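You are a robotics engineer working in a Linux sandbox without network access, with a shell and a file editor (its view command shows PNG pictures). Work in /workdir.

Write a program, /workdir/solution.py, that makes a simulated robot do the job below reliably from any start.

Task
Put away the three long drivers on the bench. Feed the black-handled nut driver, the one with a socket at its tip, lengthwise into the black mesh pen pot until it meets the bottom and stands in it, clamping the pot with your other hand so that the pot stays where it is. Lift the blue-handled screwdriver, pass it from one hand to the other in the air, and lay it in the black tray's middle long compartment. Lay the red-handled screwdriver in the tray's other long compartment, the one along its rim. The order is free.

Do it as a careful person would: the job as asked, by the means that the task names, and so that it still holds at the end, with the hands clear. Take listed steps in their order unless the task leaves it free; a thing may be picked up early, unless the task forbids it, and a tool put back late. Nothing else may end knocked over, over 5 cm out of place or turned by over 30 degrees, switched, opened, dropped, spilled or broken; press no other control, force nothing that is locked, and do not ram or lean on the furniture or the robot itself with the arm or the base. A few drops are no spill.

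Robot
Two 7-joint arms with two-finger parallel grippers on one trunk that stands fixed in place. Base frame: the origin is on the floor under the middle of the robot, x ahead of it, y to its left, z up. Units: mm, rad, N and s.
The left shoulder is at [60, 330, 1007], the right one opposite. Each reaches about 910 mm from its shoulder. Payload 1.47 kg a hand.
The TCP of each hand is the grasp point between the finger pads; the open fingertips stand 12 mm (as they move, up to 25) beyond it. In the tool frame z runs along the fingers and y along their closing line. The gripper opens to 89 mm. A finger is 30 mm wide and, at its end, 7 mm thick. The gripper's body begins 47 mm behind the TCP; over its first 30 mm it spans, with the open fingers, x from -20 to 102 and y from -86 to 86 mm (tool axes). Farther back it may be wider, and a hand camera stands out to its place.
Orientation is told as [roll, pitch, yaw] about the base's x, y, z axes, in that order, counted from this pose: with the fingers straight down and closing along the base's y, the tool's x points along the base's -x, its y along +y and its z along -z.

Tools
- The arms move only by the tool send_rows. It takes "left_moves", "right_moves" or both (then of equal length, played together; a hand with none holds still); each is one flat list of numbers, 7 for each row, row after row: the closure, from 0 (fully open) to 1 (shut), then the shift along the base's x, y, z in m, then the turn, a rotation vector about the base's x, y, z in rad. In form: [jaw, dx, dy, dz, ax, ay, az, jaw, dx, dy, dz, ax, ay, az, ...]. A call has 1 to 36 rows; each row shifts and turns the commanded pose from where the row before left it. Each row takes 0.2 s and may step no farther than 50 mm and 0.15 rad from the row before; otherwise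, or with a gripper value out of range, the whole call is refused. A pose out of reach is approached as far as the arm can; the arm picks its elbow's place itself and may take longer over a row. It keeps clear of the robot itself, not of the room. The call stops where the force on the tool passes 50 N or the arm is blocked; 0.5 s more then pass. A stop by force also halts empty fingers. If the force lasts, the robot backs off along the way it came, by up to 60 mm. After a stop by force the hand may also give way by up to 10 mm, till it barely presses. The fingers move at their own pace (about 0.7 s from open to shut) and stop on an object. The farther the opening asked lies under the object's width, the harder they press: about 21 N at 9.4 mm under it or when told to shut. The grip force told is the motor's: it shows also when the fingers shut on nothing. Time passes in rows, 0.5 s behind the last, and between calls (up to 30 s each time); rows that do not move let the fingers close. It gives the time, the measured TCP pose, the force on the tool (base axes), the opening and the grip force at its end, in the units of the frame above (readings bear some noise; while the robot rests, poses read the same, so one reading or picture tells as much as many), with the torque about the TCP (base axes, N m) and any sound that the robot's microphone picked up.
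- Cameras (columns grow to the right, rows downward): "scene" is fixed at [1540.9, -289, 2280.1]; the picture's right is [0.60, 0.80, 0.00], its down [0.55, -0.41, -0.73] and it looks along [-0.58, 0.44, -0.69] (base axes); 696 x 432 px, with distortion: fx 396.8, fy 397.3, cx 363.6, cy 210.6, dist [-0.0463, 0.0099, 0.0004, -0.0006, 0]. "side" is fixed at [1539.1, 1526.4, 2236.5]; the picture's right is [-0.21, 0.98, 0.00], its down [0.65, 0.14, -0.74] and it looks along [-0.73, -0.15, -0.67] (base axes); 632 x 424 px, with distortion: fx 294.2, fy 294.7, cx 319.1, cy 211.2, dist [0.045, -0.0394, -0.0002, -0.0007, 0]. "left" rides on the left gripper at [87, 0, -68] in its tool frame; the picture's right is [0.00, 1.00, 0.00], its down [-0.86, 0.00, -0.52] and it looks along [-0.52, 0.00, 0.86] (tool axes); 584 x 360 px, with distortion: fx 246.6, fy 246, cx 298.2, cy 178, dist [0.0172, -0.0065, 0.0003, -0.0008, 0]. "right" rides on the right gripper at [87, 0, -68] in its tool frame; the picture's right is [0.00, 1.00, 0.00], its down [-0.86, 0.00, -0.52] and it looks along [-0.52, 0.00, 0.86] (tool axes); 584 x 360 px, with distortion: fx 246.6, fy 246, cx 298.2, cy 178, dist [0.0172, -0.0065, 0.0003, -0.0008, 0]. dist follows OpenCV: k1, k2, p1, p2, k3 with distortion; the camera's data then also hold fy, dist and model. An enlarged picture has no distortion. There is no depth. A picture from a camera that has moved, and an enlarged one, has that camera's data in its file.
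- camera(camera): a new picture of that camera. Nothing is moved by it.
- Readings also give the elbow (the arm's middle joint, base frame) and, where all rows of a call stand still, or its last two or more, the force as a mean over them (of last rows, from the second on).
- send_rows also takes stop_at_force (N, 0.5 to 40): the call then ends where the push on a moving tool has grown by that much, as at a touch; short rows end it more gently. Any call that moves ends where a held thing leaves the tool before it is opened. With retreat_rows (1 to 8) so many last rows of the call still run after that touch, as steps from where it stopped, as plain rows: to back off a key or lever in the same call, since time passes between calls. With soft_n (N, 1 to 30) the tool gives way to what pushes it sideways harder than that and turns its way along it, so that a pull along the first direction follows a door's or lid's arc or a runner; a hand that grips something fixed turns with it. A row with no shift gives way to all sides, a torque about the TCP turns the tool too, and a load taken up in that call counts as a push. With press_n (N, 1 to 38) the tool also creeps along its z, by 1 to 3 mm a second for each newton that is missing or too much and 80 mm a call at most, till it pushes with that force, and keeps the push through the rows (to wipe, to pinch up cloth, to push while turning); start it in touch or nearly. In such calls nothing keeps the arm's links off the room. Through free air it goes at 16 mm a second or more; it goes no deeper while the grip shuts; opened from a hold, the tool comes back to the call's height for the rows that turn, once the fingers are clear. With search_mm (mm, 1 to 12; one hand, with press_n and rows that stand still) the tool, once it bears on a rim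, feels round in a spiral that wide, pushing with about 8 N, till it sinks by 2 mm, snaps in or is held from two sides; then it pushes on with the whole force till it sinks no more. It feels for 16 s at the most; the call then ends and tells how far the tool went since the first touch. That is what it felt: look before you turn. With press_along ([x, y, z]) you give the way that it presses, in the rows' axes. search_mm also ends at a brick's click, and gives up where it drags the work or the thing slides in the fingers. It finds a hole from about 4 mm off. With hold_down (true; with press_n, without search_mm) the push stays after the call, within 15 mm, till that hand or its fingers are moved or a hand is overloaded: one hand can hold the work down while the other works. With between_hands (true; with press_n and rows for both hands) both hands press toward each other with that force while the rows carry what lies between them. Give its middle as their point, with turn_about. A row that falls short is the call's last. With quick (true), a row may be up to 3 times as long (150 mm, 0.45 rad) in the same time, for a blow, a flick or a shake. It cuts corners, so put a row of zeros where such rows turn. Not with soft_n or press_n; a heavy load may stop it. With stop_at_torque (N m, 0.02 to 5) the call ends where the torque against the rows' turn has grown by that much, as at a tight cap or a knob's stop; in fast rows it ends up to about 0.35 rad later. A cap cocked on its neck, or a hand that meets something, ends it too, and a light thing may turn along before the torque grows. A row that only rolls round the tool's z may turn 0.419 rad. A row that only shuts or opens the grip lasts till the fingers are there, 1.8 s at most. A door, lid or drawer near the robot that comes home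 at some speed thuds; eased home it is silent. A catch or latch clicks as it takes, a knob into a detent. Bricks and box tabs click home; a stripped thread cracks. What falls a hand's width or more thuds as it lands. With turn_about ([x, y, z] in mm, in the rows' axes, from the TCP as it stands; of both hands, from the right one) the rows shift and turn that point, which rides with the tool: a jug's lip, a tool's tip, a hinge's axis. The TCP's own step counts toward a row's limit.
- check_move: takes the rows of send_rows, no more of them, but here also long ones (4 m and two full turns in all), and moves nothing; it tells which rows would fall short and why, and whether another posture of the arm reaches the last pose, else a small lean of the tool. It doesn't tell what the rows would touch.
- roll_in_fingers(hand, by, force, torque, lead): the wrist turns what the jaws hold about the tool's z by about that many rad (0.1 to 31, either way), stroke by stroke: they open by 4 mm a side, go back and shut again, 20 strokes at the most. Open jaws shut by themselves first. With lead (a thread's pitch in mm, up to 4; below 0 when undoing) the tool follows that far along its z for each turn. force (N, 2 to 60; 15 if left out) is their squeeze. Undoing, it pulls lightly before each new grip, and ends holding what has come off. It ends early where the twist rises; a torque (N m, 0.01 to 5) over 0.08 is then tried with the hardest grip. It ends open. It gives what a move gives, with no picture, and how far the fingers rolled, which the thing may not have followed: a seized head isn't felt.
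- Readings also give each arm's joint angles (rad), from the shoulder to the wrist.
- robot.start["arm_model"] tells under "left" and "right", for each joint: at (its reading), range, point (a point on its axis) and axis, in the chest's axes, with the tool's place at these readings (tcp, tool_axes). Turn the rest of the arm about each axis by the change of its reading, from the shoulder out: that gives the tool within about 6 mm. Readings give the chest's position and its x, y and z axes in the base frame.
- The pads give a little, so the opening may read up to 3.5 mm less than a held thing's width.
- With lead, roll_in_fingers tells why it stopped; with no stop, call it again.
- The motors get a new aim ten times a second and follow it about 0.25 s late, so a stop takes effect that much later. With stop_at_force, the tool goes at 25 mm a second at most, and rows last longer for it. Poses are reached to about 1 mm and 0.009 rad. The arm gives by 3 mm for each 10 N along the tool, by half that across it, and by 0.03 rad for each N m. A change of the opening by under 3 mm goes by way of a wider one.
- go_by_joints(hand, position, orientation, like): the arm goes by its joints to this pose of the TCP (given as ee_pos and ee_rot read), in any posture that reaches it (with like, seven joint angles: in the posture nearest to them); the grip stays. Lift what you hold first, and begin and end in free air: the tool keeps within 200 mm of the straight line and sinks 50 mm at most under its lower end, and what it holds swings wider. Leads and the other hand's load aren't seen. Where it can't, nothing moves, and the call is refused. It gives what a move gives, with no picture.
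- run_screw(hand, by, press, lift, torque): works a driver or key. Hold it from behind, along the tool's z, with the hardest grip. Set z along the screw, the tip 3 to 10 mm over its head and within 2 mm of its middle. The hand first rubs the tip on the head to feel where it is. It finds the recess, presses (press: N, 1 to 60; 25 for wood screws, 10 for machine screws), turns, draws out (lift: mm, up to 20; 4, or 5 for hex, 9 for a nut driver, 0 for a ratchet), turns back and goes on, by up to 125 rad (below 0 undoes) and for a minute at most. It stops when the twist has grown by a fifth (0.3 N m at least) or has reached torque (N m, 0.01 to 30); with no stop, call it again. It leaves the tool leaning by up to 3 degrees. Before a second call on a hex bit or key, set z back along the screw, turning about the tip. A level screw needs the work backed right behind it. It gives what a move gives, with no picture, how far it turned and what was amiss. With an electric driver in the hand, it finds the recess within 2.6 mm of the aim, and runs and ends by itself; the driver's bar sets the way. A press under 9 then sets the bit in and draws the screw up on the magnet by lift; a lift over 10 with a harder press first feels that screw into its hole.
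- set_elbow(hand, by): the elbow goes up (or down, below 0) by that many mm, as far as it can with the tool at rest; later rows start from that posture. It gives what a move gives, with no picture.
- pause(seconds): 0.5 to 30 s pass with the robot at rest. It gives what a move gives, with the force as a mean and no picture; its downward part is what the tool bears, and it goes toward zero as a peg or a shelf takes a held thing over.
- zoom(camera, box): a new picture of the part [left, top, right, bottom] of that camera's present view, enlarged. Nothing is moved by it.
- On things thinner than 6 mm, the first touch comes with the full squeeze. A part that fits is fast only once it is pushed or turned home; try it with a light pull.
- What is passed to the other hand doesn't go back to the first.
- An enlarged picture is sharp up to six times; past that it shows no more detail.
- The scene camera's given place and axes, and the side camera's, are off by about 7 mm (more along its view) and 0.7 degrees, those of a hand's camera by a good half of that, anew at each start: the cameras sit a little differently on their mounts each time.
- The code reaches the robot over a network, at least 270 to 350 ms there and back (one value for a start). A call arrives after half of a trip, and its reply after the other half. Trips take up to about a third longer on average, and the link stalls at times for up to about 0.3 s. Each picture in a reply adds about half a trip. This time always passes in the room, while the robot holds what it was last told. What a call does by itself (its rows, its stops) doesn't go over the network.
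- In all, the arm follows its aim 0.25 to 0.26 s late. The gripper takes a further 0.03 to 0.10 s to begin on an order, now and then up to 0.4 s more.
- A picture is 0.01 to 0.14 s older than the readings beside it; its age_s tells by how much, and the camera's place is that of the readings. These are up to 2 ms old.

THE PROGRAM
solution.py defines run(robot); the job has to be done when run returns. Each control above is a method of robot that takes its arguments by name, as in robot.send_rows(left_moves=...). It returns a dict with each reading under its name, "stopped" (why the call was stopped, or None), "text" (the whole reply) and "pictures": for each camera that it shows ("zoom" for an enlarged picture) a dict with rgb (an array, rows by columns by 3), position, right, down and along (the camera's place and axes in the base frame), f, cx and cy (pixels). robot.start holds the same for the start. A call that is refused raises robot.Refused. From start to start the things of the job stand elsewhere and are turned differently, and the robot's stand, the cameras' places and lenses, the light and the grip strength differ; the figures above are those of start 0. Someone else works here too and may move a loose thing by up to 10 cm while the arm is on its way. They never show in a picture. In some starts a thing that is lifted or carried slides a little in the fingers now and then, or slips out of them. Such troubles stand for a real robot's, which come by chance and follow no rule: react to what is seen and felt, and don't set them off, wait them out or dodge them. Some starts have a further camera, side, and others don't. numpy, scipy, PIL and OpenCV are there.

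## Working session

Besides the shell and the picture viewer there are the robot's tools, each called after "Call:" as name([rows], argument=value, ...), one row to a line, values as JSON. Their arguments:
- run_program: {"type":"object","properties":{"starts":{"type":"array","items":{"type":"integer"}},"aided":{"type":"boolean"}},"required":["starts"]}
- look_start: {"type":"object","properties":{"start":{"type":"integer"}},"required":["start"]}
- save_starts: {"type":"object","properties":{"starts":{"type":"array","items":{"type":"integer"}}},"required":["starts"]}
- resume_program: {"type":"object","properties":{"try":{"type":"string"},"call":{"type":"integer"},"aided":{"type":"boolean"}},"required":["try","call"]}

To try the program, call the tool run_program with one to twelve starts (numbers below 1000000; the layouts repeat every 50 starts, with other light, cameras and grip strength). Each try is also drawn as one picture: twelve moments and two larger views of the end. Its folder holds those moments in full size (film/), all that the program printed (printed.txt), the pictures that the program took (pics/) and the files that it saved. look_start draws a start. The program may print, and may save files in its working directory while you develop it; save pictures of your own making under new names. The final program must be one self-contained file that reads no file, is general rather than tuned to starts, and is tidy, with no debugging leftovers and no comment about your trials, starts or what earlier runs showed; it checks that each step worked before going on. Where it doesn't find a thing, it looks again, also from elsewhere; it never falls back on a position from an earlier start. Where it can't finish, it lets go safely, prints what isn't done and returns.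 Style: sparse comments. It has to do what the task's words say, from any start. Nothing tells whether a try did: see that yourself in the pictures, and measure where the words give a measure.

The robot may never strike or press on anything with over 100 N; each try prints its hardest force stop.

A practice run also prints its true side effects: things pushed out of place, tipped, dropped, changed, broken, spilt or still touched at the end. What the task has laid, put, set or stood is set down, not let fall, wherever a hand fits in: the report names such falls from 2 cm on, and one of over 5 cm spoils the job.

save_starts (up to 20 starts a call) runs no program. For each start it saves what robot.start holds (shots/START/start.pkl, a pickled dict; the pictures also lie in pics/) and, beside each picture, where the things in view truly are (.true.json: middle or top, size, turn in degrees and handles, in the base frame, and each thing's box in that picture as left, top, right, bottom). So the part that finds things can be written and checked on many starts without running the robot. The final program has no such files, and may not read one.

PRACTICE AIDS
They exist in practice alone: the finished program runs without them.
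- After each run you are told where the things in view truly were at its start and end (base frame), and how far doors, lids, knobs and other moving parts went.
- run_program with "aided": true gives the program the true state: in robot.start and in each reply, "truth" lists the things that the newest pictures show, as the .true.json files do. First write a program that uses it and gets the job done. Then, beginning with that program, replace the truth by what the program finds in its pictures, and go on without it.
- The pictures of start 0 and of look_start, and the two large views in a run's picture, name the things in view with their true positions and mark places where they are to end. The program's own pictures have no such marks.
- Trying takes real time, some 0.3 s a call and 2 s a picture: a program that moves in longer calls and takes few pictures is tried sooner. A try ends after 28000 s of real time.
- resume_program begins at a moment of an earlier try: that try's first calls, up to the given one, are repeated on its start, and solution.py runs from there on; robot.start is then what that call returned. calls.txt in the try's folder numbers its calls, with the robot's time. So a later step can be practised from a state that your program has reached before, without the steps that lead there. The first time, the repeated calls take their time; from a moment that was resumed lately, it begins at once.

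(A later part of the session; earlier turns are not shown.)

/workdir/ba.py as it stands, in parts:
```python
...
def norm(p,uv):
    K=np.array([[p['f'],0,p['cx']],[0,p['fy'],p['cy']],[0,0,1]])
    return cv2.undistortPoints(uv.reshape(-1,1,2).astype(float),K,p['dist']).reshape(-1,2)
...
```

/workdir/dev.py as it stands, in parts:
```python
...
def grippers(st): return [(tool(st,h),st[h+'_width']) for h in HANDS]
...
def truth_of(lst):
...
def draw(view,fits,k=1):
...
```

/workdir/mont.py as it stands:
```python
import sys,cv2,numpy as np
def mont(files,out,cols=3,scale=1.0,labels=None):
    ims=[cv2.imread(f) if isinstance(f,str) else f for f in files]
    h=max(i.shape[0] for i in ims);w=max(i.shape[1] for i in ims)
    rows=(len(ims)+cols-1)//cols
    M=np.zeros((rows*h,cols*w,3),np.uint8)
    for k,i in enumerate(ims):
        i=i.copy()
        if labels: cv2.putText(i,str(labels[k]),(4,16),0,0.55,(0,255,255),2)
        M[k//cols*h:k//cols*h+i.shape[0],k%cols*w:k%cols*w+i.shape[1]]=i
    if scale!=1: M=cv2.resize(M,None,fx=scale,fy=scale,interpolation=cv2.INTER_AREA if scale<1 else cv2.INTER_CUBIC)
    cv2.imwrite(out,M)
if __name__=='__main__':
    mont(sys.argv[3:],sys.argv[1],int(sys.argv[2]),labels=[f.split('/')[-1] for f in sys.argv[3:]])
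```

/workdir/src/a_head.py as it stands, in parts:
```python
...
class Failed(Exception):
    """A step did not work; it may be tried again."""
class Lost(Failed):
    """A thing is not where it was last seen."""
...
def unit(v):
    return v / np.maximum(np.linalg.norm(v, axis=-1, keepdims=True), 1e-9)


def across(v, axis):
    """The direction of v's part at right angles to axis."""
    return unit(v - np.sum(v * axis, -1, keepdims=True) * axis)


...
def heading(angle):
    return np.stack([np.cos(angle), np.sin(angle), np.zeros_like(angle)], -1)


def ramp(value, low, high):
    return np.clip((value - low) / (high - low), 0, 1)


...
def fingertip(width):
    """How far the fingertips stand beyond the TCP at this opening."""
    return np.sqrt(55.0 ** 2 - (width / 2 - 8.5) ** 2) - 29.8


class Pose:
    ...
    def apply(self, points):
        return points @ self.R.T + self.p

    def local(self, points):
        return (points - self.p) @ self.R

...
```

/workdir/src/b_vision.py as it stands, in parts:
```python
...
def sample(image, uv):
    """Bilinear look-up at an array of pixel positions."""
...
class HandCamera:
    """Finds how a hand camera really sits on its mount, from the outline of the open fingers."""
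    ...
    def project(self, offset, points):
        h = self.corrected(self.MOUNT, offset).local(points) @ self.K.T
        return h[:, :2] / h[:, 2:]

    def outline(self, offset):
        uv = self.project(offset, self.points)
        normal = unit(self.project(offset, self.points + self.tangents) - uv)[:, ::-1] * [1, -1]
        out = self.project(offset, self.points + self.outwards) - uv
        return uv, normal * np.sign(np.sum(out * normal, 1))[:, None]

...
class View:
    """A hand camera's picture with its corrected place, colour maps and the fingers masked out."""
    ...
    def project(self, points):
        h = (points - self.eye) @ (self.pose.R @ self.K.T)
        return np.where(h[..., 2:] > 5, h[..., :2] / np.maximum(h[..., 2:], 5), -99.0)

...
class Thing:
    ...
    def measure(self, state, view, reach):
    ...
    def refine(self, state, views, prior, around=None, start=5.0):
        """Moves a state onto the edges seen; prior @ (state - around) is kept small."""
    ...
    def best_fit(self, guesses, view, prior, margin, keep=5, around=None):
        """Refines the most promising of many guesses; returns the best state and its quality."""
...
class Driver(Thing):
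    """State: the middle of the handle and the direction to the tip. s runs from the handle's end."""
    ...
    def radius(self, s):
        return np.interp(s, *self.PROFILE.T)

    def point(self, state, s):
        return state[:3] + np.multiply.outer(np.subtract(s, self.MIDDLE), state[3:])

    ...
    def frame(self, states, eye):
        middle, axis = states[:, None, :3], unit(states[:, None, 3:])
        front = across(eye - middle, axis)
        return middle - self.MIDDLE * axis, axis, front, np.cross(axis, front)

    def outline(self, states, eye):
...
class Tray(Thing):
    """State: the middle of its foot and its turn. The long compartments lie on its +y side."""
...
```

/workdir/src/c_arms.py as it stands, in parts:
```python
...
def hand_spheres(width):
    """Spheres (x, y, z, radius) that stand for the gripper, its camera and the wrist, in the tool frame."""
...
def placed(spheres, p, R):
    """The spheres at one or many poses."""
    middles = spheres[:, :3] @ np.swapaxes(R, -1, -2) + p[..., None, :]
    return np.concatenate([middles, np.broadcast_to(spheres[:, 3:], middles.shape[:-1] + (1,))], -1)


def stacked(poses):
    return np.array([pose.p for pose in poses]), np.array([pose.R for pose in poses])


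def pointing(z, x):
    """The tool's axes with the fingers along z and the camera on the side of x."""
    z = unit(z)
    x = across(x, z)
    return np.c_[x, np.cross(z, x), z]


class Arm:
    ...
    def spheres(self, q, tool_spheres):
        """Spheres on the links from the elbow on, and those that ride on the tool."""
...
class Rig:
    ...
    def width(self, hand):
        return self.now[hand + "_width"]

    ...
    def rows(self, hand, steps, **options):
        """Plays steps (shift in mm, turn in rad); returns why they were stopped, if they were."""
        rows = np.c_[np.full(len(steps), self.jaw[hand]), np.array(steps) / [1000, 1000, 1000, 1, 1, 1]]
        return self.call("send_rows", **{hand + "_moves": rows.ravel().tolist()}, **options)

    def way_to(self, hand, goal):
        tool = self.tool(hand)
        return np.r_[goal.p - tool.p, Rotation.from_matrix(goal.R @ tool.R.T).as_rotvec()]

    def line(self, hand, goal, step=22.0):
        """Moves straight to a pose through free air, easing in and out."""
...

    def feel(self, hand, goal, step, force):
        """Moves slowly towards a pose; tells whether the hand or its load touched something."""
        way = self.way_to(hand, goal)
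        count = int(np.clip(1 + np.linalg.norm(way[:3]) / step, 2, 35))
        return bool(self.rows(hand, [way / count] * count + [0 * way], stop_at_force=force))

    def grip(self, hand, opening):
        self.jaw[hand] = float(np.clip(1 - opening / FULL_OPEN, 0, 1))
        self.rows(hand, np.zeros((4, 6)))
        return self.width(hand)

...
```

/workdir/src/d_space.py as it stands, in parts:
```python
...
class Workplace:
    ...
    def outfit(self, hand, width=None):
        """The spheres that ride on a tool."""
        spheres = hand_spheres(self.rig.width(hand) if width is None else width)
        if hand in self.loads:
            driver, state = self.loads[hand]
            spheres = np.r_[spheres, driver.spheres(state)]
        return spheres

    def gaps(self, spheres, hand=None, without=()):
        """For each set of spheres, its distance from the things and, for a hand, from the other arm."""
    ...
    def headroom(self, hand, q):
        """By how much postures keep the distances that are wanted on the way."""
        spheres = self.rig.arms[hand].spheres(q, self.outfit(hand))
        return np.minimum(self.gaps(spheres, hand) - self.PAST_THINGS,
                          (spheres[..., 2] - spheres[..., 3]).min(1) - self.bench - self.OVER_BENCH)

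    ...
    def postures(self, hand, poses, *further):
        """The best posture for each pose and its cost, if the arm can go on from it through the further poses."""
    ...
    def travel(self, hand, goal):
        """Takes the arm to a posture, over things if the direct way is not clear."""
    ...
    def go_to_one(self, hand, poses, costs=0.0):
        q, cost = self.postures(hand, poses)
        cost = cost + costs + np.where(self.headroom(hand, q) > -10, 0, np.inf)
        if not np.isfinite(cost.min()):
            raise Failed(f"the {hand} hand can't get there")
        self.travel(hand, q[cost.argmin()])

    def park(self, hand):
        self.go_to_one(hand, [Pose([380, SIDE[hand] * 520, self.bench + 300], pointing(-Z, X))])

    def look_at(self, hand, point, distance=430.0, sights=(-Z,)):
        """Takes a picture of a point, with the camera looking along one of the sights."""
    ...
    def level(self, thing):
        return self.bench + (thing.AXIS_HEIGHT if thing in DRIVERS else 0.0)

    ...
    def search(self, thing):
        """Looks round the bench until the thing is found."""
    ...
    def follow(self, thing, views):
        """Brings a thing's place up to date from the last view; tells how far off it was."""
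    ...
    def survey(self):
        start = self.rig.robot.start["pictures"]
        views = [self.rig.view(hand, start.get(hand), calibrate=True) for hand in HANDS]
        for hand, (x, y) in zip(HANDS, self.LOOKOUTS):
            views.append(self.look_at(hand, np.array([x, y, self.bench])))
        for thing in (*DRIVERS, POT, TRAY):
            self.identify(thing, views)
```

```bash
cd /workdir; cat > src/e_job.py <<'E'


# ---------------------------------------------------------------- the job

def seen_from(pose, state):
    return np.r_[pose.local(state[:3]), state[3:] @ pose.R]


def carried(pose, state):
    return np.r_[pose.apply(state[:3]), pose.R @ state[3:]]


def in_fingers(station, depth, flip, lean=0.0):
    """A driver's state in the tool frame when it is gripped at this station."""
    axis = turn(Y, lean) @ X * flip
    return np.r_[depth * Z + (Driver.MIDDLE - station) * axis, axis]


def bringing(held, state, fingers):
    """The tool pose at which a held driver has this state, with the fingers pointing roughly that way."""
    R = pointing(state[3:], fingers) @ pointing(held[3:], Z).T
    return Pose(state[:3] - R @ held[:3], R)


class Job(Workplace):
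    BARREL, NECK = 33.0, 89.0
    TIPS, TIP_GAP = fingertip(30.0), 3.0
    LANES = {CROSS: Tray.RIM_LANE, FLAT: Tray.MIDDLE_LANE}

    def __init__(self, robot):
        super().__init__(robot)
        self.passed = set()

    def choose(self, hand, works, standoffs, costs, tries=40):
        """The cheapest work pose within reach, as its index, the posture at its standoff and its cost."""
        order = np.argsort(costs)
        order = order[np.isfinite(costs[order])]
        for first in range(0, min(len(order), 4 * tries), tries):
            some = order[first:first + tries]
            q, cost = self.postures(hand, [standoffs[i] for i in some], [works[i] for i in some])
            best = (cost + costs[some]).argmin()
            if np.isfinite(cost[best]):
                return some[best], q[best], cost[best] + costs[some[best]]
        return None, None, np.inf

    def tightness(self, poses, spheres, without=(), hand=None, room=8.0):
        """A cost for coming close to things at these poses or just short of them."""
        p, R = stacked(poses)
        gap = np.min([self.gaps(placed(spheres, p - back * R[:, :, 2], R), hand, without) for back in (0, 15, 45)], 0)
        return np.where(gap > 0.5, 6 * ramp(gap, room, 0) ** 2, np.inf)

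    # ---- holding a driver

    def holder(self, driver):
        return next((hand for hand, load in self.loads.items() if load[0] is driver), None)

    def still_held(self, hand):
        if self.rig.width(hand) < 3:
            driver, held = self.loads.pop(hand)
            self.places[driver] = np.r_[carried(self.rig.tool(hand), held)[:2], self.level(driver), X]
            raise Lost(driver)

    def check_load(self, hand, views):
        """Measures how the driver sits in the fingers; tells by how much its tip or handle has shifted."""
        self.still_held(hand)
        (driver, held), tool = self.loads[hand], self.rig.tool(hand)
        pivot = 10 * Z
        guesses = np.array([carried(tool, np.r_[pivot + R @ (held[:3] - pivot) + [x, 0, z], R @ held[3:]])
                            for R in (turn(Y, lean) for lean in range(-40, 41, 5))
                            for x in range(-32, 33, 4) for z in range(-8, 13, 4)])
        prior = np.diag([0.02, 2, 0.2, 1, 40, 5]) @ np.kron(np.eye(2), tool.R.T)
        around = carried(tool, held * [1, 0, 1, 1, 0, 1])
        state, belief = driver.best_fit(guesses, views[0], prior, 2.5, keep=3, around=around)
        if belief < 0.25:
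            return 0.0
        if len(views) > 1:
            state = driver.refine(state, views, prior, around)
        self.loads[hand] = driver, seen_from(tool, state)
        ends = [0, driver.length]
        return np.linalg.norm(driver.point(self.loads[hand][1], ends) - driver.point(held, ends), axis=1).max()

    def let_go(self, hand, away):
        driver, held = self.loads[hand]
        self.places[driver] = carried(self.rig.tool(hand), held)
        self.rig.grip(hand, self.rig.width(hand) + 9)
        del self.loads[hand]
        self.rig.line(hand, self.rig.tool(hand).back(away))

    # ---- picking

    def grasp(self, driver, way):
        station, flip, lean, roll, opening = way
        tilts = np.radians([lean, roll])
        beyond = (driver.AXIS_HEIGHT - self.TIP_GAP - np.abs(np.sin(tilts)) @ [15, opening / 2 + 6.5]) / np.cos(tilts).prod()
        state = self.places[driver]
        fingers = turn(state[3:], roll) @ -Z
        return bringing(in_fingers(station, self.TIPS - beyond, flip, lean), state, fingers), beyond

    def plan_pick(self, driver, hands, stations):
        ways, poses, costs = [], [], []
        for (rank, station), spare in product(enumerate(stations), (16, 8)):
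            opening, group = 2 * driver.radius(station) + spare, []
            for flip, lean, roll in product((1, -1), (0, 12, -12, 24, -24), (0, 7, -7, 14, -14)):
                pose, beyond = self.grasp(driver, (station, flip, lean, roll, opening))
                if beyond > 5:
                    ways.append((station, flip, lean, roll, opening))
                    blind = (flip > 0) == (station > driver.MIDDLE)
                    group.append((pose, rank + abs(lean) / 20 + abs(roll) / 12 + 0.8 * blind + 0.7 * (spare < 10)))
            poses += [pose for pose, _ in group]
            costs += list([cost for _, cost in group]
                          + self.tightness([pose for pose, _ in group], hand_spheres(opening), [driver]))
        plans = [(hand, *self.choose(hand, poses, [pose.back(130) for pose in poses], np.array(costs) + extra))
                 for hand, extra in hands.items()]
        hand, index, q, _ = min(plans, key=lambda plan: plan[3])
        if index is None:
            raise Failed(f"the {driver.name} can't be gripped where it lies")
        return hand, ways[index], q

    def pick(self, driver, hands, stations):
        """Lifts a driver with one of the hands, each given with a cost."""
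        for _ in range(4):
            hand, way, q = self.plan_pick(driver, hands, stations)
            self.park(OTHER[hand])
            self.travel(hand, q)
            self.rig.grip(hand, way[-1])
            views = [self.rig.view(hand)]
            if self.follow(driver, views) > 10:
                continue
            self.rig.line(hand, self.grasp(driver, way)[0].back(50))
            views.append(self.rig.view(hand))
            if self.follow(driver, views) < 8:
                break
            self.rig.line(hand, self.rig.tool(hand).back(80))
        else:
            raise Failed(f"the {driver.name} does not lie still")
        pose = self.grasp(driver, way)[0]
        if self.rig.feel(hand, pose, 4, slow=6):
            if np.linalg.norm(self.rig.tool(hand).p - pose.p) > 6:
                raise Failed(f"the fingers met something over the {driver.name}")
            self.rig.line(hand, self.rig.tool(hand).back(self.TIP_GAP))
        if abs(self.rig.grip(hand, 0) - 2 * driver.radius(way[0])) > 7:
            self.rig.grip(hand, way[-1])
            raise Lost(driver)
        self.loads[hand] = driver, seen_from(self.rig.tool(hand), self.places.pop(driver))
        self.rig.line(hand, self.rig.tool(hand).back(130))
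        self.check_load(hand, [self.rig.view(hand)])

    # ---- passing

    def taking(self, giver, flip=None):
        """How the other hand can grip the free part of the handle: its pose in the giver's tool frame."""
        driver, held = self.loads[giver]
        mine, options = self.outfit(giver)[:-len(driver.spheres(held))], []
        for station in np.arange(19.0, 96.0, 2.0):
            way = flip or (1 if station < driver.MIDDLE else -1)
            pose = bringing(in_fingers(station, 12.5, way), held, -Z)
            theirs = placed(hand_spheres(34), pose.p, pose.R)
            gap = (cdist(mine[:, :3], theirs[:, :3]) - mine[:, 3:] - theirs[:, 3]).min()
            off = min(abs(station - self.BARREL), abs(station - self.NECK))
            options.append((off + 4 * max(0, 12 - gap), pose))
        return min(options, key=lambda option: option[0])[1]

    def plan_pass(self, giver):
        taker, held, take = OTHER[giver], self.loads[giver][1], self.taking(giver)
        gives, costs = [], []
        for x, y, z, swing, roll in product((400, 470, 540), range(-100, 251, 70), (170, 220), (-25, 0, 25),
                                            range(0, 360, 90)):
            fingers = turn(Z, swing) @ Y * -SIDE[giver]
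            gives.append(bringing(held, np.r_[x, y, self.bench + z, turn(fingers, roll) @ Z], fingers))
            costs.append(z / 100 + abs(swing) / 80 + abs(x - 470) / 200 + abs(y - 80) / 300 + 0.5 * (roll % 180 == 0))
        takes = [Pose(give.apply(take.p), give.R @ take.R) for give in gives]
        for hand, poses in ((giver, gives), (taker, takes)):
            costs = costs + self.tightness(poses, self.outfit(hand, 60), room=50)
        some = np.argsort(costs)[:120]
        gives, takes = ([poses[i] for i in some] for poses in (gives, takes))
        q_give, cost_give = self.postures(giver, gives, [pose.back(110) for pose in gives])
        q_take, cost_take = self.postures(taker, [pose.back(120) for pose in takes], takes)
        total = costs[some] + cost_give + cost_take
        if not np.isfinite(total.min()):
            raise Failed("the hands can't meet")
        return q_give[total.argmin()], q_take[total.argmin()]

    def hand_over(self, giver):
        taker, driver = OTHER[giver], self.loads[giver][0]
        self.rig.grip(taker, 60)
        for hand, q in zip((giver, taker), self.plan_pass(giver)):
            self.travel(hand, q)
            self.still_held(giver)
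        for back in (50, 50, 50):
            shifted = self.check_load(giver, [self.rig.view(giver), self.rig.view(taker)])
            tool = self.rig.tool(giver)
            flip = np.sign(self.rig.tool(taker).R[:, 0] @ tool.R @ self.loads[giver][1][3:])
            take = self.taking(giver, flip)
            pose = Pose(tool.apply(take.p), tool.R @ take.R)
            if np.linalg.norm(self.rig.tool(taker).p - pose.back(back).p) < 6:
                break
            self.rig.line(taker, pose.back(back))
        touched = self.rig.feel(taker, pose, 4)
        if touched or not 18 < self.rig.grip(taker, 0) < 37:
            self.rig.grip(taker, 60)
            self.rig.line(taker, pose.back(120))
            raise Failed(f"the {taker} hand did not get hold of the {driver.name}")
        state = carried(self.rig.tool(giver), self.loads.pop(giver)[1])
        self.loads[taker] = driver, seen_from(self.rig.tool(taker), state)
        self.rig.grip(giver, 60)
        self.rig.line(giver, self.rig.tool(giver).back(110))
        self.still_held(taker)
        self.passed.add(driver)
        self.park(giver)
        self.check_load(taker, [self.rig.view(taker)])

    # ---- laying in the tray

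    def laying(self, hand, way):
        (driver, held), (flip, along, aside, roll) = self.loads[hand], way
        middle = [along + flip * (driver.MIDDLE - driver.length / 2), self.LANES[driver] + aside,
                  TRAY.FLOOR + driver.AXIS_HEIGHT]
        state = carried(TRAY.pose(self.places[TRAY]), np.r_[middle, flip * X])
        return bringing(held, state, turn(state[3:], roll) @ -Z)

    def plan_lay(self, hand, flips=(1, -1)):
        ways = list(product(flips, (0, 9, -9, 18, -18), (0, 2, -2), (0, 4, -4, 8, -8)))
        poses = [self.laying(hand, way) for way in ways]
        costs = np.abs(ways) @ [0, 0.03, 0.1, 0.1] + self.tightness(poses, self.outfit(hand, self.rig.width(hand) + 9))
        index, q, _ = self.choose(hand, poses, [pose.shifted(130 * Z) for pose in poses], costs)
        if index is None:
            raise Failed("there is no room for the hand in the tray")
        return ways[index], q

    def lay(self, hand):
        driver = self.loads[hand][0]
        self.park(OTHER[hand])
        for _ in range(4):
            way, q = self.plan_lay(hand)
            self.travel(hand, q)
            view = self.rig.view(hand)
            if max(self.check_load(hand, [view]), self.follow(TRAY, [view])) > 25:
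                continue
            way = self.plan_lay(hand, way[:1])[0]
            self.rig.line(hand, self.laying(hand, way).shifted(50 * Z))
            view = self.rig.view(hand)
            if max(self.check_load(hand, [view]), self.follow(TRAY, [view])) < 12:
                break
            self.rig.line(hand, self.rig.tool(hand).shifted(80 * Z))
        pose = self.laying(hand, way)
        self.rig.line(hand, pose.shifted(45 * Z))
        touched = self.rig.feel(hand, pose.shifted(-14 * Z), 3, slow=22)
        self.still_held(hand)
        if not touched or self.rig.tool(hand).p[2] - pose.p[2] > 11:
            raise Failed(f"the {driver.name} did not come to rest on the tray's floor")
        self.let_go(hand, 130)
        self.rig.grip(hand, FULL_OPEN)
        self.follow(driver, [self.rig.view(hand)])

    def in_lane(self, driver):
        if driver not in self.places or TRAY not in self.places:
            return False
        ends = TRAY.pose(self.places[TRAY]).local(driver.point(self.places[driver], [0, driver.MIDDLE, driver.length]))
        return bool((np.abs(ends - [0, self.LANES[driver], 18]) < [146, 34, 17]).all())

    def stow(self, driver):
        for thing in (TRAY, driver):
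            if thing not in self.places and not self.holder(thing):
                self.search(thing)
        near = "left" if self.places[TRAY][1] > 0 else "right"
        to_pass = driver is FLAT and driver not in self.passed
        if not self.holder(driver):
            self.pick(driver, {OTHER[near]: 0} if to_pass else {near: 0, OTHER[near]: 20 if driver is FLAT else 4},
                      (self.NECK, self.BARREL))
        if self.holder(driver) != near:
            self.hand_over(OTHER[near])
        self.lay(near)

    # ---- the pen pot

    def clamping(self, way):
        swing, pitch = way
        fingers = heading(np.radians(swing)) * np.cos(np.radians(pitch)) - Z * np.sin(np.radians(pitch))
        return Pose(self.places[POT] + 82 * Z - 5 * fingers, pointing(fingers, Z))

    def clamp(self, hand):
        self.rig.grip(hand, FULL_OPEN)
        for _ in range(4):
            ways = [(-SIDE[hand] * swing, pitch) for swing in range(15, 136, 15) for pitch in (15, 20, 25)]
            poses = [self.clamping(way) for way in ways]
            costs = (np.abs(np.abs(ways) - [75, 15]) @ [0.015, 0.06]
                     + self.tightness(poses, self.outfit(hand), [POT], hand, room=20))
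            index, q, _ = self.choose(hand, poses, [pose.back(120).shifted(50 * Z) for pose in poses], costs)
            if index is None:
                raise Failed("the pen pot can't be clamped where it stands")
            self.travel(hand, q)
            views = [self.rig.view(hand)]
            if self.follow(POT, views) > 12:
                continue
            self.rig.line(hand, self.clamping(ways[index]).back(65))
            views.append(self.rig.view(hand))
            if self.follow(POT, views) < 8:
                break
            self.rig.line(hand, self.rig.tool(hand).back(55).shifted(50 * Z))
        else:
            raise Failed("the pen pot does not stand still")
        touched = self.rig.feel(hand, self.clamping(ways[index]), 4)
        if touched or abs(self.rig.grip(hand, 60) - 2 * POT.RADIUS) > 6:
            raise Failed("the fingers did not close on the pen pot")

    def feeding(self, hand, swing, offset=10.0):
        """The tool pose at which the nut driver stands upright on the pot's bottom, a little towards the hand."""
        fingers = heading(np.radians(swing))
        middle = self.places[POT] - offset * fingers + (POT.FLOOR + NUT.length - NUT.MIDDLE) * Z
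        return bringing(self.loads[hand][1], np.r_[middle, -Z], fingers)

    def feed(self, hand):
        swings = np.arange(0, 181, 10) * -SIDE[hand]
        poses = [self.feeding(hand, swing) for swing in swings]
        costs = np.abs(np.abs(swings) - 80) / 60 + self.tightness(poses, self.outfit(hand), [POT], hand, room=25)
        index, q, _ = self.choose(hand, poses, [pose.shifted((POT.HEIGHT + 45) * Z) for pose in poses], costs)
        if index is None:
            raise Failed("the nut driver can't be brought over the pen pot")
        swing = swings[index]
        self.travel(hand, q)
        for _ in range(2):
            self.check_load(hand, [self.rig.view(hand)])
            self.rig.line(hand, self.feeding(hand, swing).shifted((POT.HEIGHT + 15) * Z))
        self.rig.view(OTHER[hand])
        pose = self.feeding(hand, swing)
        touched = self.rig.feel(hand, pose.shifted(-10 * Z), 3, slow=17)
        self.still_held(hand)
        if not touched or self.rig.tool(hand).p[2] - pose.p[2] > 15:
            raise Failed("the nut driver did not meet the bottom of the pen pot")
        self.rig.view(OTHER[hand])
        fingers, tool = heading(np.radians(swing)), self.rig.tool(hand)
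        edge = NUT.point(carried(tool, self.loads[hand][1]), NUT.length) - 7 * fingers
        self.rig.rows(hand, [np.r_[0, 0, 0, np.cross(fingers, Z) * np.radians(1.0)]] * 12 + [np.zeros(6)],
                      turn_about=(edge - tool.p).tolist(), stop_at_force=4)
        self.rig.view(OTHER[hand])
        self.places[NUT] = carried(self.rig.tool(hand), self.loads.pop(hand)[1])
        self.rig.grip(hand, 70)
        self.rig.view(OTHER[hand])
        self.rig.line(hand, self.rig.tool(hand).shifted(-120 * fingers + 30 * Z))
        self.rig.view(hand)

    def stand(self):
        for thing in (POT, NUT):
            if thing not in self.places and not self.holder(thing):
                self.search(thing)
        if not self.holder(NUT):
            self.pick(NUT, {"left": 0, "right": 6}, (self.BARREL,))
        hand = self.holder(NUT)
        self.clamp(OTHER[hand])
        self.feed(hand)
        self.rig.grip(OTHER[hand], FULL_OPEN)
        self.rig.line(OTHER[hand], self.rig.tool(OTHER[hand]).back(100))
        self.rig.view(OTHER[hand])
        self.park(hand)
        self.look_at(OTHER[hand], self.places[POT] + 130 * Z, 280, [unit(np.array([0, 0.7, -1]))])

    def run(self):
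        self.survey()
        for step in (lambda: self.stow(CROSS), lambda: self.stow(FLAT), self.stand):
            step()


def run(robot):
    Job(robot).run()
E
python - <<'E'
s=open('/workdir/src/c_arms.py').read()
a=s.index("    def feel("); b=s.index("    def grip(")
s=s[:a]+'''    def feel(self, hand, goal, force, slow=0.0):
        """Moves towards a pose, creeping over the last stretch; tells whether the hand or its load touched something."""
        way = self.way_to(hand, goal)
        length = np.linalg.norm(way[:3])
        slow, creeping = min(slow, 0.9 * length), int(np.ceil(slow / 1.5))
        quick = int(np.clip(1 + (length - slow) / 5, 1, 35 - creeping))
        shares = [(1 - slow / length) / quick] * quick + [slow / length / max(creeping, 1)] * creeping + [0]
        return bool(self.rows(hand, np.outer(shares, way), stop_at_force=force))

'''+s[b:]
open('/workdir/src/c_arms.py','w').write(s)
E
cat > src/z_dev.py <<'E'


# ---- DEV ONLY
import pickle as _pk, time as _t, traceback as _tb, functools as _ft
_LOG, _TXT = [], []
def _say(*a):
    _TXT.append(' '.join(str(x) for x in a))
np.set_printoptions(precision=2, suppress=True, linewidth=200)
class _Spy:
    def __init__(s, robot):
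        s.robot, s.start, s.Refused, s.n = robot, robot.start, robot.Refused, 0
        _LOG.append(('start', {}, robot.start, None))
    def __getattr__(s, name):
        def call(**k):
            try: r = getattr(s.robot, name)(**k)
            except s.robot.Refused as e:
                _say('   REFUSED', name, e); raise
            s.n += 1
            j = _JOB[0]
            _LOG.append((name, k, r, dict(loads={h: (d.name, x.copy()) for h, (d, x) in j.loads.items()}, places={t.name: x.copy() for t, x in j.places.items()}, where=list(_STACK), offs={h: c.offset.copy() for h, c in j.rig.cameras.items()})))
            if name == 'camera': _say(f'  {s.n} camera', k['camera'])
            else:
                h = k.get('hand') or ('left' if 'left_moves' in k else 'right')
                _say(f"  {s.n} {name[:4]} {h} t{r['time']:.0f}", np.round(r[h + '_ee_pos'], 1), 'w', r['left_width'], r['right_width'], 'F', r[h + '_contact_force'], 'g', r[h + '_grip_force'], 'q', np.round(r[h + '_joint angles'], 1), r['stopped'] or '')
            return r
        return call
_JOB, _STACK = [None], []
def _short(x):
    if isinstance(x, Thing): return x.name
    if isinstance(x, (list, tuple)): return '[' + ','.join(_short(y) for y in x[:6]) + ']'
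    if isinstance(x, (View, Pose)): return type(x).__name__
    if isinstance(x, float): return f'{x:.2f}'
    return str(x)
def _trace(cls, name, enter=False):
    f = getattr(cls, name, None)
    if f is None: return
    @_ft.wraps(f)
    def g(self, *a, **k):
        tag = name + '(' + ','.join(_short(x) for x in a) + ')'
        if enter: _say('>', tag)
        _STACK.append(name); t0 = _t.process_time()
        try: r = f(self, *a, **k)
        except Failed as e:
            _say('!', tag, repr(e)); raise
        finally: _STACK.pop()
        extra = ''
        if name == 'check_load' and a[0] in self.loads: extra = self.loads[a[0]][1]
        if name in ('follow', 'identify'): extra = self.places.get(a[0])
        if not enter: _say('=', tag, '->', _short(r), extra, f'cpu{_t.process_time() - t0:.1f}')
        return r
    setattr(cls, name, g)
for _n in 'survey search stow pick hand_over lay stand clamp feed recover put_down inspect'.split(): _trace(Job, _n, True)
for _n in 'identify follow check_load plan_pick plan_lay in_lane in_pot'.split(): _trace(Job, _n)
def run(robot):
    spy = _Spy(robot)
    job = _JOB[0] = Job(spy)
    try: job.run()
    except Exception as e:
        _say(_tb.format_exc()); print('EXC', repr(e)[:200])
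    finally:
        open('trace.txt', 'w').write('\n'.join(_TXT) + '\n')
        _pk.dump(_LOG, open('log.pkl', 'wb'))
E
cat > build.sh <<'E'
#!/bin/bash
cd /workdir
if [ "$1" = final ]; then cat src/[a-y]_*.py > solution.py; else cat src/*.py > solution.py; fi
python -m py_compile solution.py && wc -l solution.py
E
chmod +x build.sh; ./build.sh
```

```text
1290 solution.py
```

Call:
run_program(starts=[0], aided=true)

```text
start 0: the program ran to its end; ended at 25 s after 11 calls; force stops 0; side effects: none; picture: runs/007_start0/film.png
truly, at the start (base frame, mm): pen pot middle [610.0, -15.0, 799.0], turned 78.0 degrees; nut driver middle [633.0, 333.0, 765.0], turned -93.0 degrees; instrument stand middle [124.0, 2170.0, 1025.0], turned 0.0 degrees; flat screwdriver middle [550.0, 220.0, 765.0], turned 90.0 degrees; tool tray top [550.0, -316.0, 754.0], turned 0.0 degrees; cross screwdriver middle [470.0, 179.0, 765.0], turned -87.0 degrees; tool tray top [550.0, -243.0, 754.0], turned 0.0 degrees; tool tray middle [550.0, -320.0, 767.0], turned 0.0 degrees
truly, at the end (base frame, mm): pen pot middle [610.0, -15.0, 799.0], turned 78.0 degrees; nut driver middle [633.0, 333.0, 765.0], turned -93.0 degrees; instrument stand middle [124.0, 2170.0, 1025.0], turned 0.0 degrees; flat screwdriver middle [550.0, 220.0, 765.0], turned 90.0 degrees; tool tray top [550.0, -316.0, 754.0], turned 0.0 degrees; cross screwdriver middle [470.0, 179.0, 765.0], turned -87.0 degrees; tool tray top [550.0, -243.0, 754.0], turned 0.0 degrees; block battery middle [710.0, 75.0, 774.0], turned 30.0 degrees; red test prod middle [742.0, 129.0, 756.0], turned 9.0 degrees; black test prod middle [742.0, 300.0, 756.0], turned -5.0 degrees; aa battery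 middle [711.0, 384.0, 757.0], turned 40.0 degrees; 10 ohm cement resistor middle [720.0, -40.0, 755.0], turned 65.0 degrees; aa battery middle [771.0, 356.0, 757.0], turned -20.0 degrees; insulating tape middle [775.0, 25.0, 759.0], turned 0.0 degrees; green multimeter dial middle [825.0, 228.0, 787.0], turned to -90.0 degrees (shut -90.0, open 90.0); green multimeter middle [841.0, 228.0, 779.0], turned -90.0 degrees
truly, parts that move: green multimeter dial turns from -90 (shut) to 90 (open) degrees: -90 at the start, -90 to -90 on the way, -90 at the end
EXC Failed('the fingers met something over the red screwdriver')
```

```bash
cd /workdir; wc -l src/*; cat runs/007_start0/trace.txt | cut -c1-220
```

```text
   79 src/a_head.py
  454 src/b_vision.py
  161 src/c_arms.py
  170 src/d_space.py
  364 src/e_job.py
   62 src/z_dev.py
 1290 total
> survey()
  1 go_b left t3 [ 534.4  273.8 1090.6] w 88.9 88.9 F [-1.2, -0.3, -0.2] g 0.1 q [-0.   0.2  0.   1.4  0.2  1.7 -2.3] 
  2 camera left
  3 go_b right t6 [ 535.4 -274.4 1090.3] w 88.9 88.9 F [0.5, 0.3, 0.4] g 0.0 q [-0.   0.2  0.   1.4  0.2  1.7 -2.3] 
  4 camera right
= identify(blue screwdriver,[View,View,View,View]) -> True [549.29 165.12 764.25   0.01   1.    -0.06] cpu0.5
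= identify(red screwdriver,[View,View,View,View]) -> True [466.48 231.15 763.95   0.05  -1.    -0.04] cpu0.3
= identify(nut driver,[View,View,View,View]) -> True [635.15 395.65 764.57  -0.03  -1.    -0.09] cpu2.3
= identify(pen pot,[View,View,View,View]) -> True [609.51 -15.01 749.54] cpu0.3
= identify(tray,[View,View,View,View]) -> True [ 271.24 -584.39  750.     -0.01] cpu0.6
> stow(red screwdriver)
> pick(red screwdriver,{'right': 0, 'left': 4},[89.00,33.00])
= plan_pick(red screwdriver,{'right': 0, 'left': 4},[89.00,33.00]) -> [right,[89.00,-1,0,0,40.93],[ 0.8   0.71  0.15  1.23 -0.08  1.18 -0.68]]  cpu0.1
  5 go_b left t13 [ 379.7  519.3 1049.8] w 88.9 88.9 F [0.6, 0.3, 0.4] g 0.1 q [-0.4 -0.4 -0.1  2.2 -0.   1.3 -0.5] 
  6 go_b right t16 [468.  189.1 904.4] w 88.9 88.9 F [0.7, 0.2, -0.8] g 0.1 q [ 0.8  0.7  0.2  1.2 -0.1  1.2 -0.7] 
  7 send right t18 [468.  189.  904.5] w 88.9 40.5 F [-0.1, 0.1, 0.1] g 0.1 q [ 0.8  0.7  0.2  1.2 -0.1  1.2 -0.7] 
  8 camera right
= follow(red screwdriver,[View]) -> 2.68 [467.58 229.65 762.29   0.05  -1.    -0.06] cpu0.0
  9 send right t21 [470.  188.6 822.6] w 88.9 40.5 F [0.3, 0.6, 0.5] g 0.2 q [ 0.8  0.8  0.2  1.4 -0.1  1.  -0.7] 
  10 camera right
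= follow(red screwdriver,[View,View]) -> 4.51 [467.63 229.79 763.18   0.04  -0.99  -0.15] cpu0.0
  11 send right t25 [468.4 190.9 776.1] w 88.9 41.1 F [-0.2, -0.5, -0.8] g 0.1 q [ 0.7  0.8  0.2  1.5 -0.1  0.8 -0.7] stopped in row 12 (right hand): the force on the tool changed by as much as was asked; the commanded p
! pick(red screwdriver,{'right': 0, 'left': 4},[89.00,33.00]) Failed('the fingers met something over the red screwdriver')
! stow(red screwdriver) Failed('the fingers met something over the red screwdriver')
Traceback (most recent call last):
  File "solution.py", line 1285, in run
    try: job.run()
         ~~~~~~~^^
  File "solution.py", line 1224, in run
    step()
    ~~~~^^
  File "solution.py", line 1223, in <lambda>
    for step in (lambda: self.stow(CROSS), lambda: self.stow(FLAT), self.stand):
                         ~~~~~~~~~^^^^^^^
  File "solution.py", line 1270, in g
    try: r = f(self, *a, **k)
             ~^^^^^^^^^^^^^^^
  File "solution.py", line 1132, in stow
    self.pick(driver, {OTHER[near]: 0} if to_pass else {near: 0, OTHER[near]: 20 if driver is FLAT else 4},
    ~~~~~~~~~^^^^^^^^^^^^^^^^^^^^^^^^^^^^^^^^^^^^^^^^^^^^^^^^^^^^^^^^^^^^^^^^^^^^^^^^^^^^^^^^^^^^^^^^^^^^^^
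  File "solution.py", line 1270, in g
    try: r = f(self, *a, **k)
             ~^^^^^^^^^^^^^^^
  File "solution.py", line 1003, in pick
    raise Failed(f"the fingers met something over the {driver.name}")
<run_path>.Failed: the fingers met something over the red screwdriver
```

View /workdir/runs/007_start0/film.png

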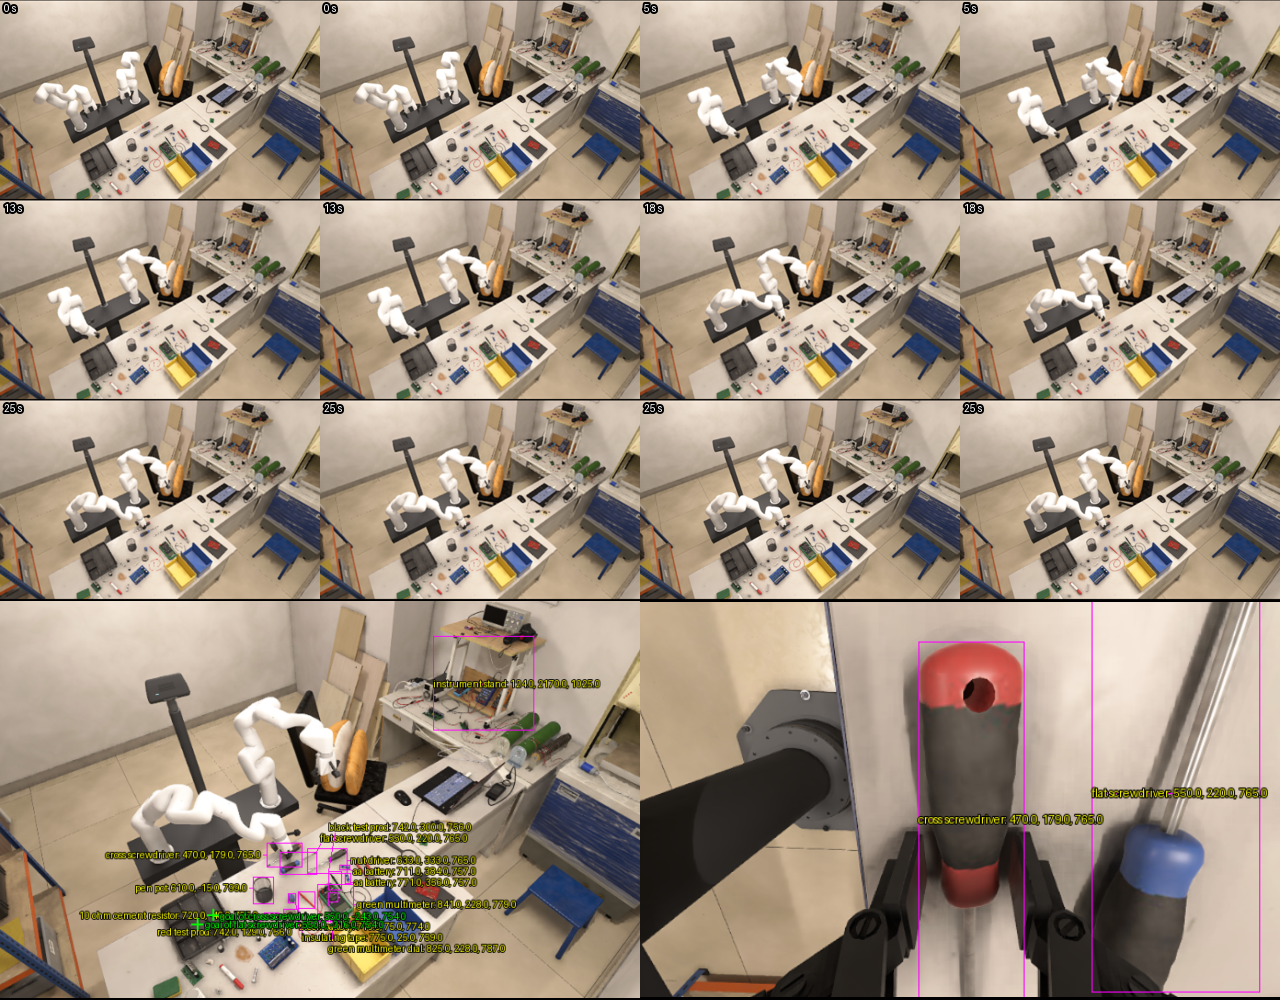

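```bash
cd /workdir; cat >> dev.py <<'E'
def load(run):
    """list of dict(n,hand,view,truth,info,st) for each picture"""
    L=pickle.load(open(glob.glob(f'/workdir/runs/{run}*/log.pkl')[0],'rb')); st=L[0][2]; out=[]
    cams={h:HandCamera(st['pictures'][h]) for h in HANDS}
    offs=[e[3]['offs'] for e in L if e[3]][-1]
    for h in HANDS: cams[h].offset=offs[h]
    for n,(name,k,r,info) in enumerate(L):
        if name in('camera','start'):
            for h in HANDS:
                if h in r['pictures']:
                    out.append(dict(n=n,hand=h,view=View(r['pictures'][h],cams[h],grippers(st)),raw=r.get('truth',[]),truth=truth_of(r.get('truth',[])),info=info or {},st=st,next=L[n+1][3] if n+1<len(L) else info))
        else: st=r
    return out
def rectify(view,state,span=(-15,240),half=30,k=4):
    """picture resampled on the plane through the axis facing the camera"""
    s=np.arange(span[0],span[1],1/k); t=np.arange(-half,half,1/k)
    a=state[3:]; side=np.cross(a,across(view.eye-state[:3],a))
    P=state[:3]+(s[None,:,None]-52)*a+t[:,None,None]*side
    return np.clip(sample(view.rgb,view.project(P)),0,255).astype(np.uint8)[...,::-1].copy()
E
cat > t_prof.py <<'E'
from dev import *
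P=load('007_start0')
ims=[]
for p in P:
    if p['n'] in(8,10):
        for th in (CROSS,FLAT):
            x=p['truth'][th].copy(); x[2]=765.5
            y=th.refine(x,[p['view']],np.diag([.02,.02,30,1,1,3000]))
            uv,n,f,w,seen=th.measure(y,p['view'],6)
            d=np.linalg.norm(th.outline(y[None],p['view'].eye)[0][0]-p['view'].eye,axis=1)/246
            r=np.where(w>.5,f*d,np.nan); m=len(th.STATIONS)
            print(p['n'],th.name,y-x); print(' s',th.STATIONS); print(' r',np.round((r[:m]+r[m:2*m])/2,1)); print(' bands',np.round(r[2*m:],1))
            ims.append(draw(p['view'],[(th,y)],1.5))
mont(ims,'v/a.png',2)
E
python t_prof.py
```

```text
8 red screwdriver [ 0.1   1.38 -0.   -0.01 -0.   -0.  ]
 s [  0.6   2.    4.    7.   10.   13.   18.   23.   28.   33.   38.   43.   48.   53.   58.   63.   68.   73.   83.   87.   91.   95.   99.  101.5 103. ]
 r [-1.5 -1.1 -0.2  0.2 -0.2 -0.5  nan -0.   0.  -0.3 -0.3 -0.2 -0.3 -0.2 -0.2 -0.  -0.2 -0.4 -0.6 -0.6 -0.7 -0.8 -1.2 -1.2  nan]
 bands [4.2 3.3 5.3 4.1 4.1 3.3 1.8 2.2 1.8 1.8 1.8 1.8]
8 blue screwdriver [-0.12  1.14 -0.   -0.02 -0.   -0.  ]
 s [  0.6   2.    4.    7.   10.   13.   18.   23.   28.   33.   38.   43.   48.   53.   58.   63.   68.   73.   83.   87.   91.   95.   99.  101.5 103. ]
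 r [ nan  nan  3.5  nan  nan  nan -0.2 -0.1 -0.1 -0.4 -0.4 -0.5 -0.2 -0.4 -0.3 -0.1 -0.2 -0.2 -1.3 -1.2 -1.  -1.  -1.5 -1.5 -2.6]
 bands [-0.2 -0.5  0.  -4.8 -0.3 -0.3 -0.5 -0.5 -0.5 -1.5 -1.  -0.1]
10 red screwdriver [ 0.31  2.49 -0.01 -0.01 -0.   -0.  ]
 s [  0.6   2.    4.    7.   10.   13.   18.   23.   28.   33.   38.   43.   48.   53.   58.   63.   68.   73.   83.   87.   91.   95.   99.  101.5 103. ]
 r [-2.4 -1.8 -1.1 -0.1 -0.3 -0.3 -0.5 -0.  -0.2 -0.1  nan  nan  nan -0.1 -0.1 -0.  -0.  -0.3 -0.4 -0.6 -0.5 -0.6 -0.8 -0.9  nan]
 bands [nan nan nan 0.  nan nan 1.2 1.8 1.4 1.4 0.9 0.9]
10 blue screwdriver [ 0.03  2.45 -0.   -0.03 -0.   -0.  ]
 s [  0.6   2.    4.    7.   10.   13.   18.   23.   28.   33.   38.   43.   48.   53.   58.   63.   68.   73.   83.   87.   91.   95.   99.  101.5 103. ]
 r [ nan  nan  nan  nan  nan  nan  nan  nan  nan  nan  nan  nan  nan  nan  nan  nan  nan  nan -0.3 -0.2 -0.   0.1  0.  -2.8 -4. ]
 bands [ nan  nan  nan  nan  nan  nan -0.1  0.   0.  -1.  -0.7  0. ]
```

View /workdir/v/a.png

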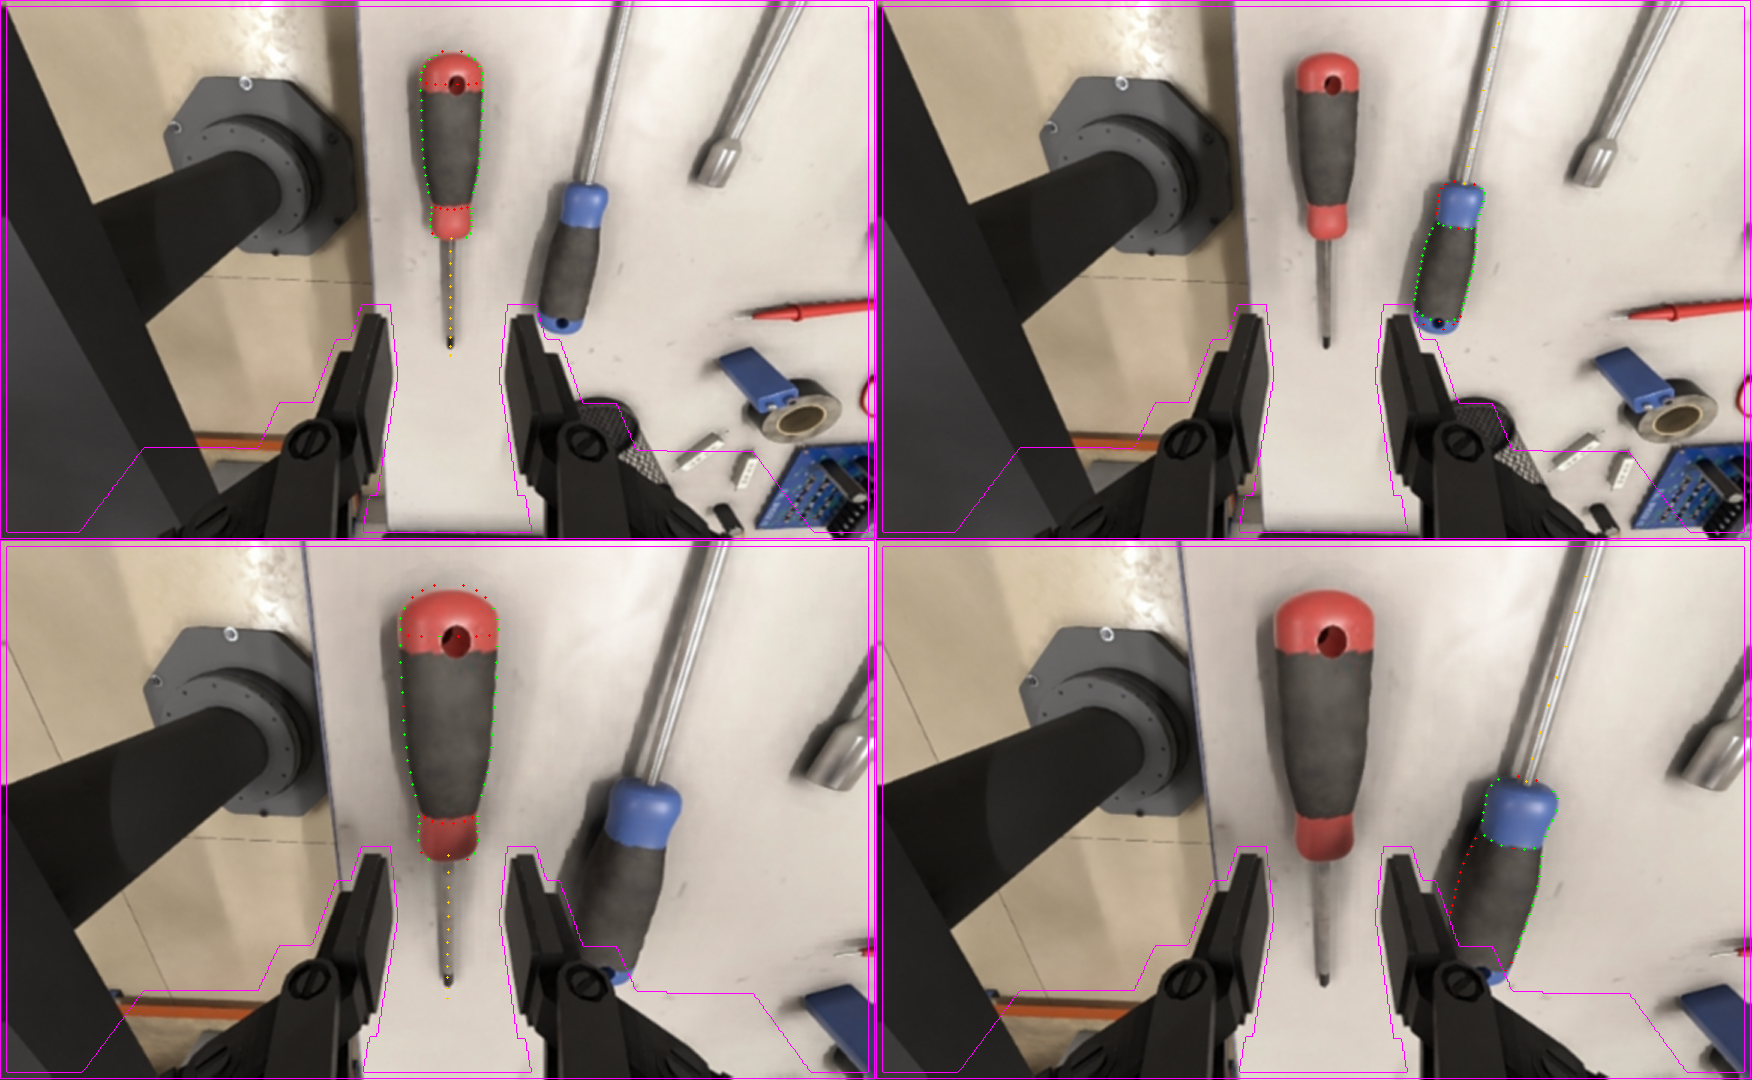

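```bash
cd /workdir; cat > x_collect.py <<'E'

def _truth_of(lst):
    N={'nut driver':NUT,'flat screwdriver':FLAT,'cross screwdriver':CROSS,'pen pot':POT,'tool tray':TRAY}; T={}
    for t in lst:
        th=N.get(t['name'])
        if th is None or 'top' in t: continue
        c=np.array(t['centre'],float); a=heading(np.radians(float(t['yaw'])))
        T[th]=c-49*Z if th is POT else np.r_[c[:2],750,np.radians(t['yaw'])] if th is TRAY else np.r_[c+a*(52-t['size'][0]/2),a]
    return T
def _collect(self):
    self.survey()
    self.places=_truth_of(self.rig.robot.start['truth'])
    self.park('left')
    t=self.places[TRAY]
    for dy,h,ax,tilt in ((0,330,1,17),(0,330,-1,17),(78,170,1,0),(78,170,-1,0),(4,170,1,0),(78,90,-1,0),(4,90,1,0)):
        try:
            self.go_to_one('right',[Pose(t[:3]+[0,dy,h+30],pointing(-Z,X*ax)@turn(Y,tilt))]); self.rig.view('right',calibrate=True)
        except Failed as e: _say(e)
    self.park('right')
    for d in DRIVERS:
        for flip,st in ((1,33),(-1,89)):
            for back,roll in ((130,0),(110,30),(110,-30),(55,0)):
                pose=bringing(in_fingers(st,12,flip),self.places[d],turn(self.places[d][3:],roll)@-Z).back(back)
                try:
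                    if back>100:
                        q,c=self.postures('left',[pose])
                        if not np.isfinite(c[0]) or self.headroom('left',q)[0]<-25: continue
                        self.travel('left',q[0])
                    else:
                        if self.gaps(placed(hand_spheres(89),pose.p,pose.R))<5: continue
                        self.rig.line('left',pose.back(75)); self.rig.line('left',pose)
                    self.rig.view('left',calibrate=True)
                    if back<100: self.rig.line('left',pose.back(80))
                except Failed as e: _say(e)
Job.run=_collect
E
./build.sh; cat x_collect.py >> solution.py
```

```text
1290 solution.py
```

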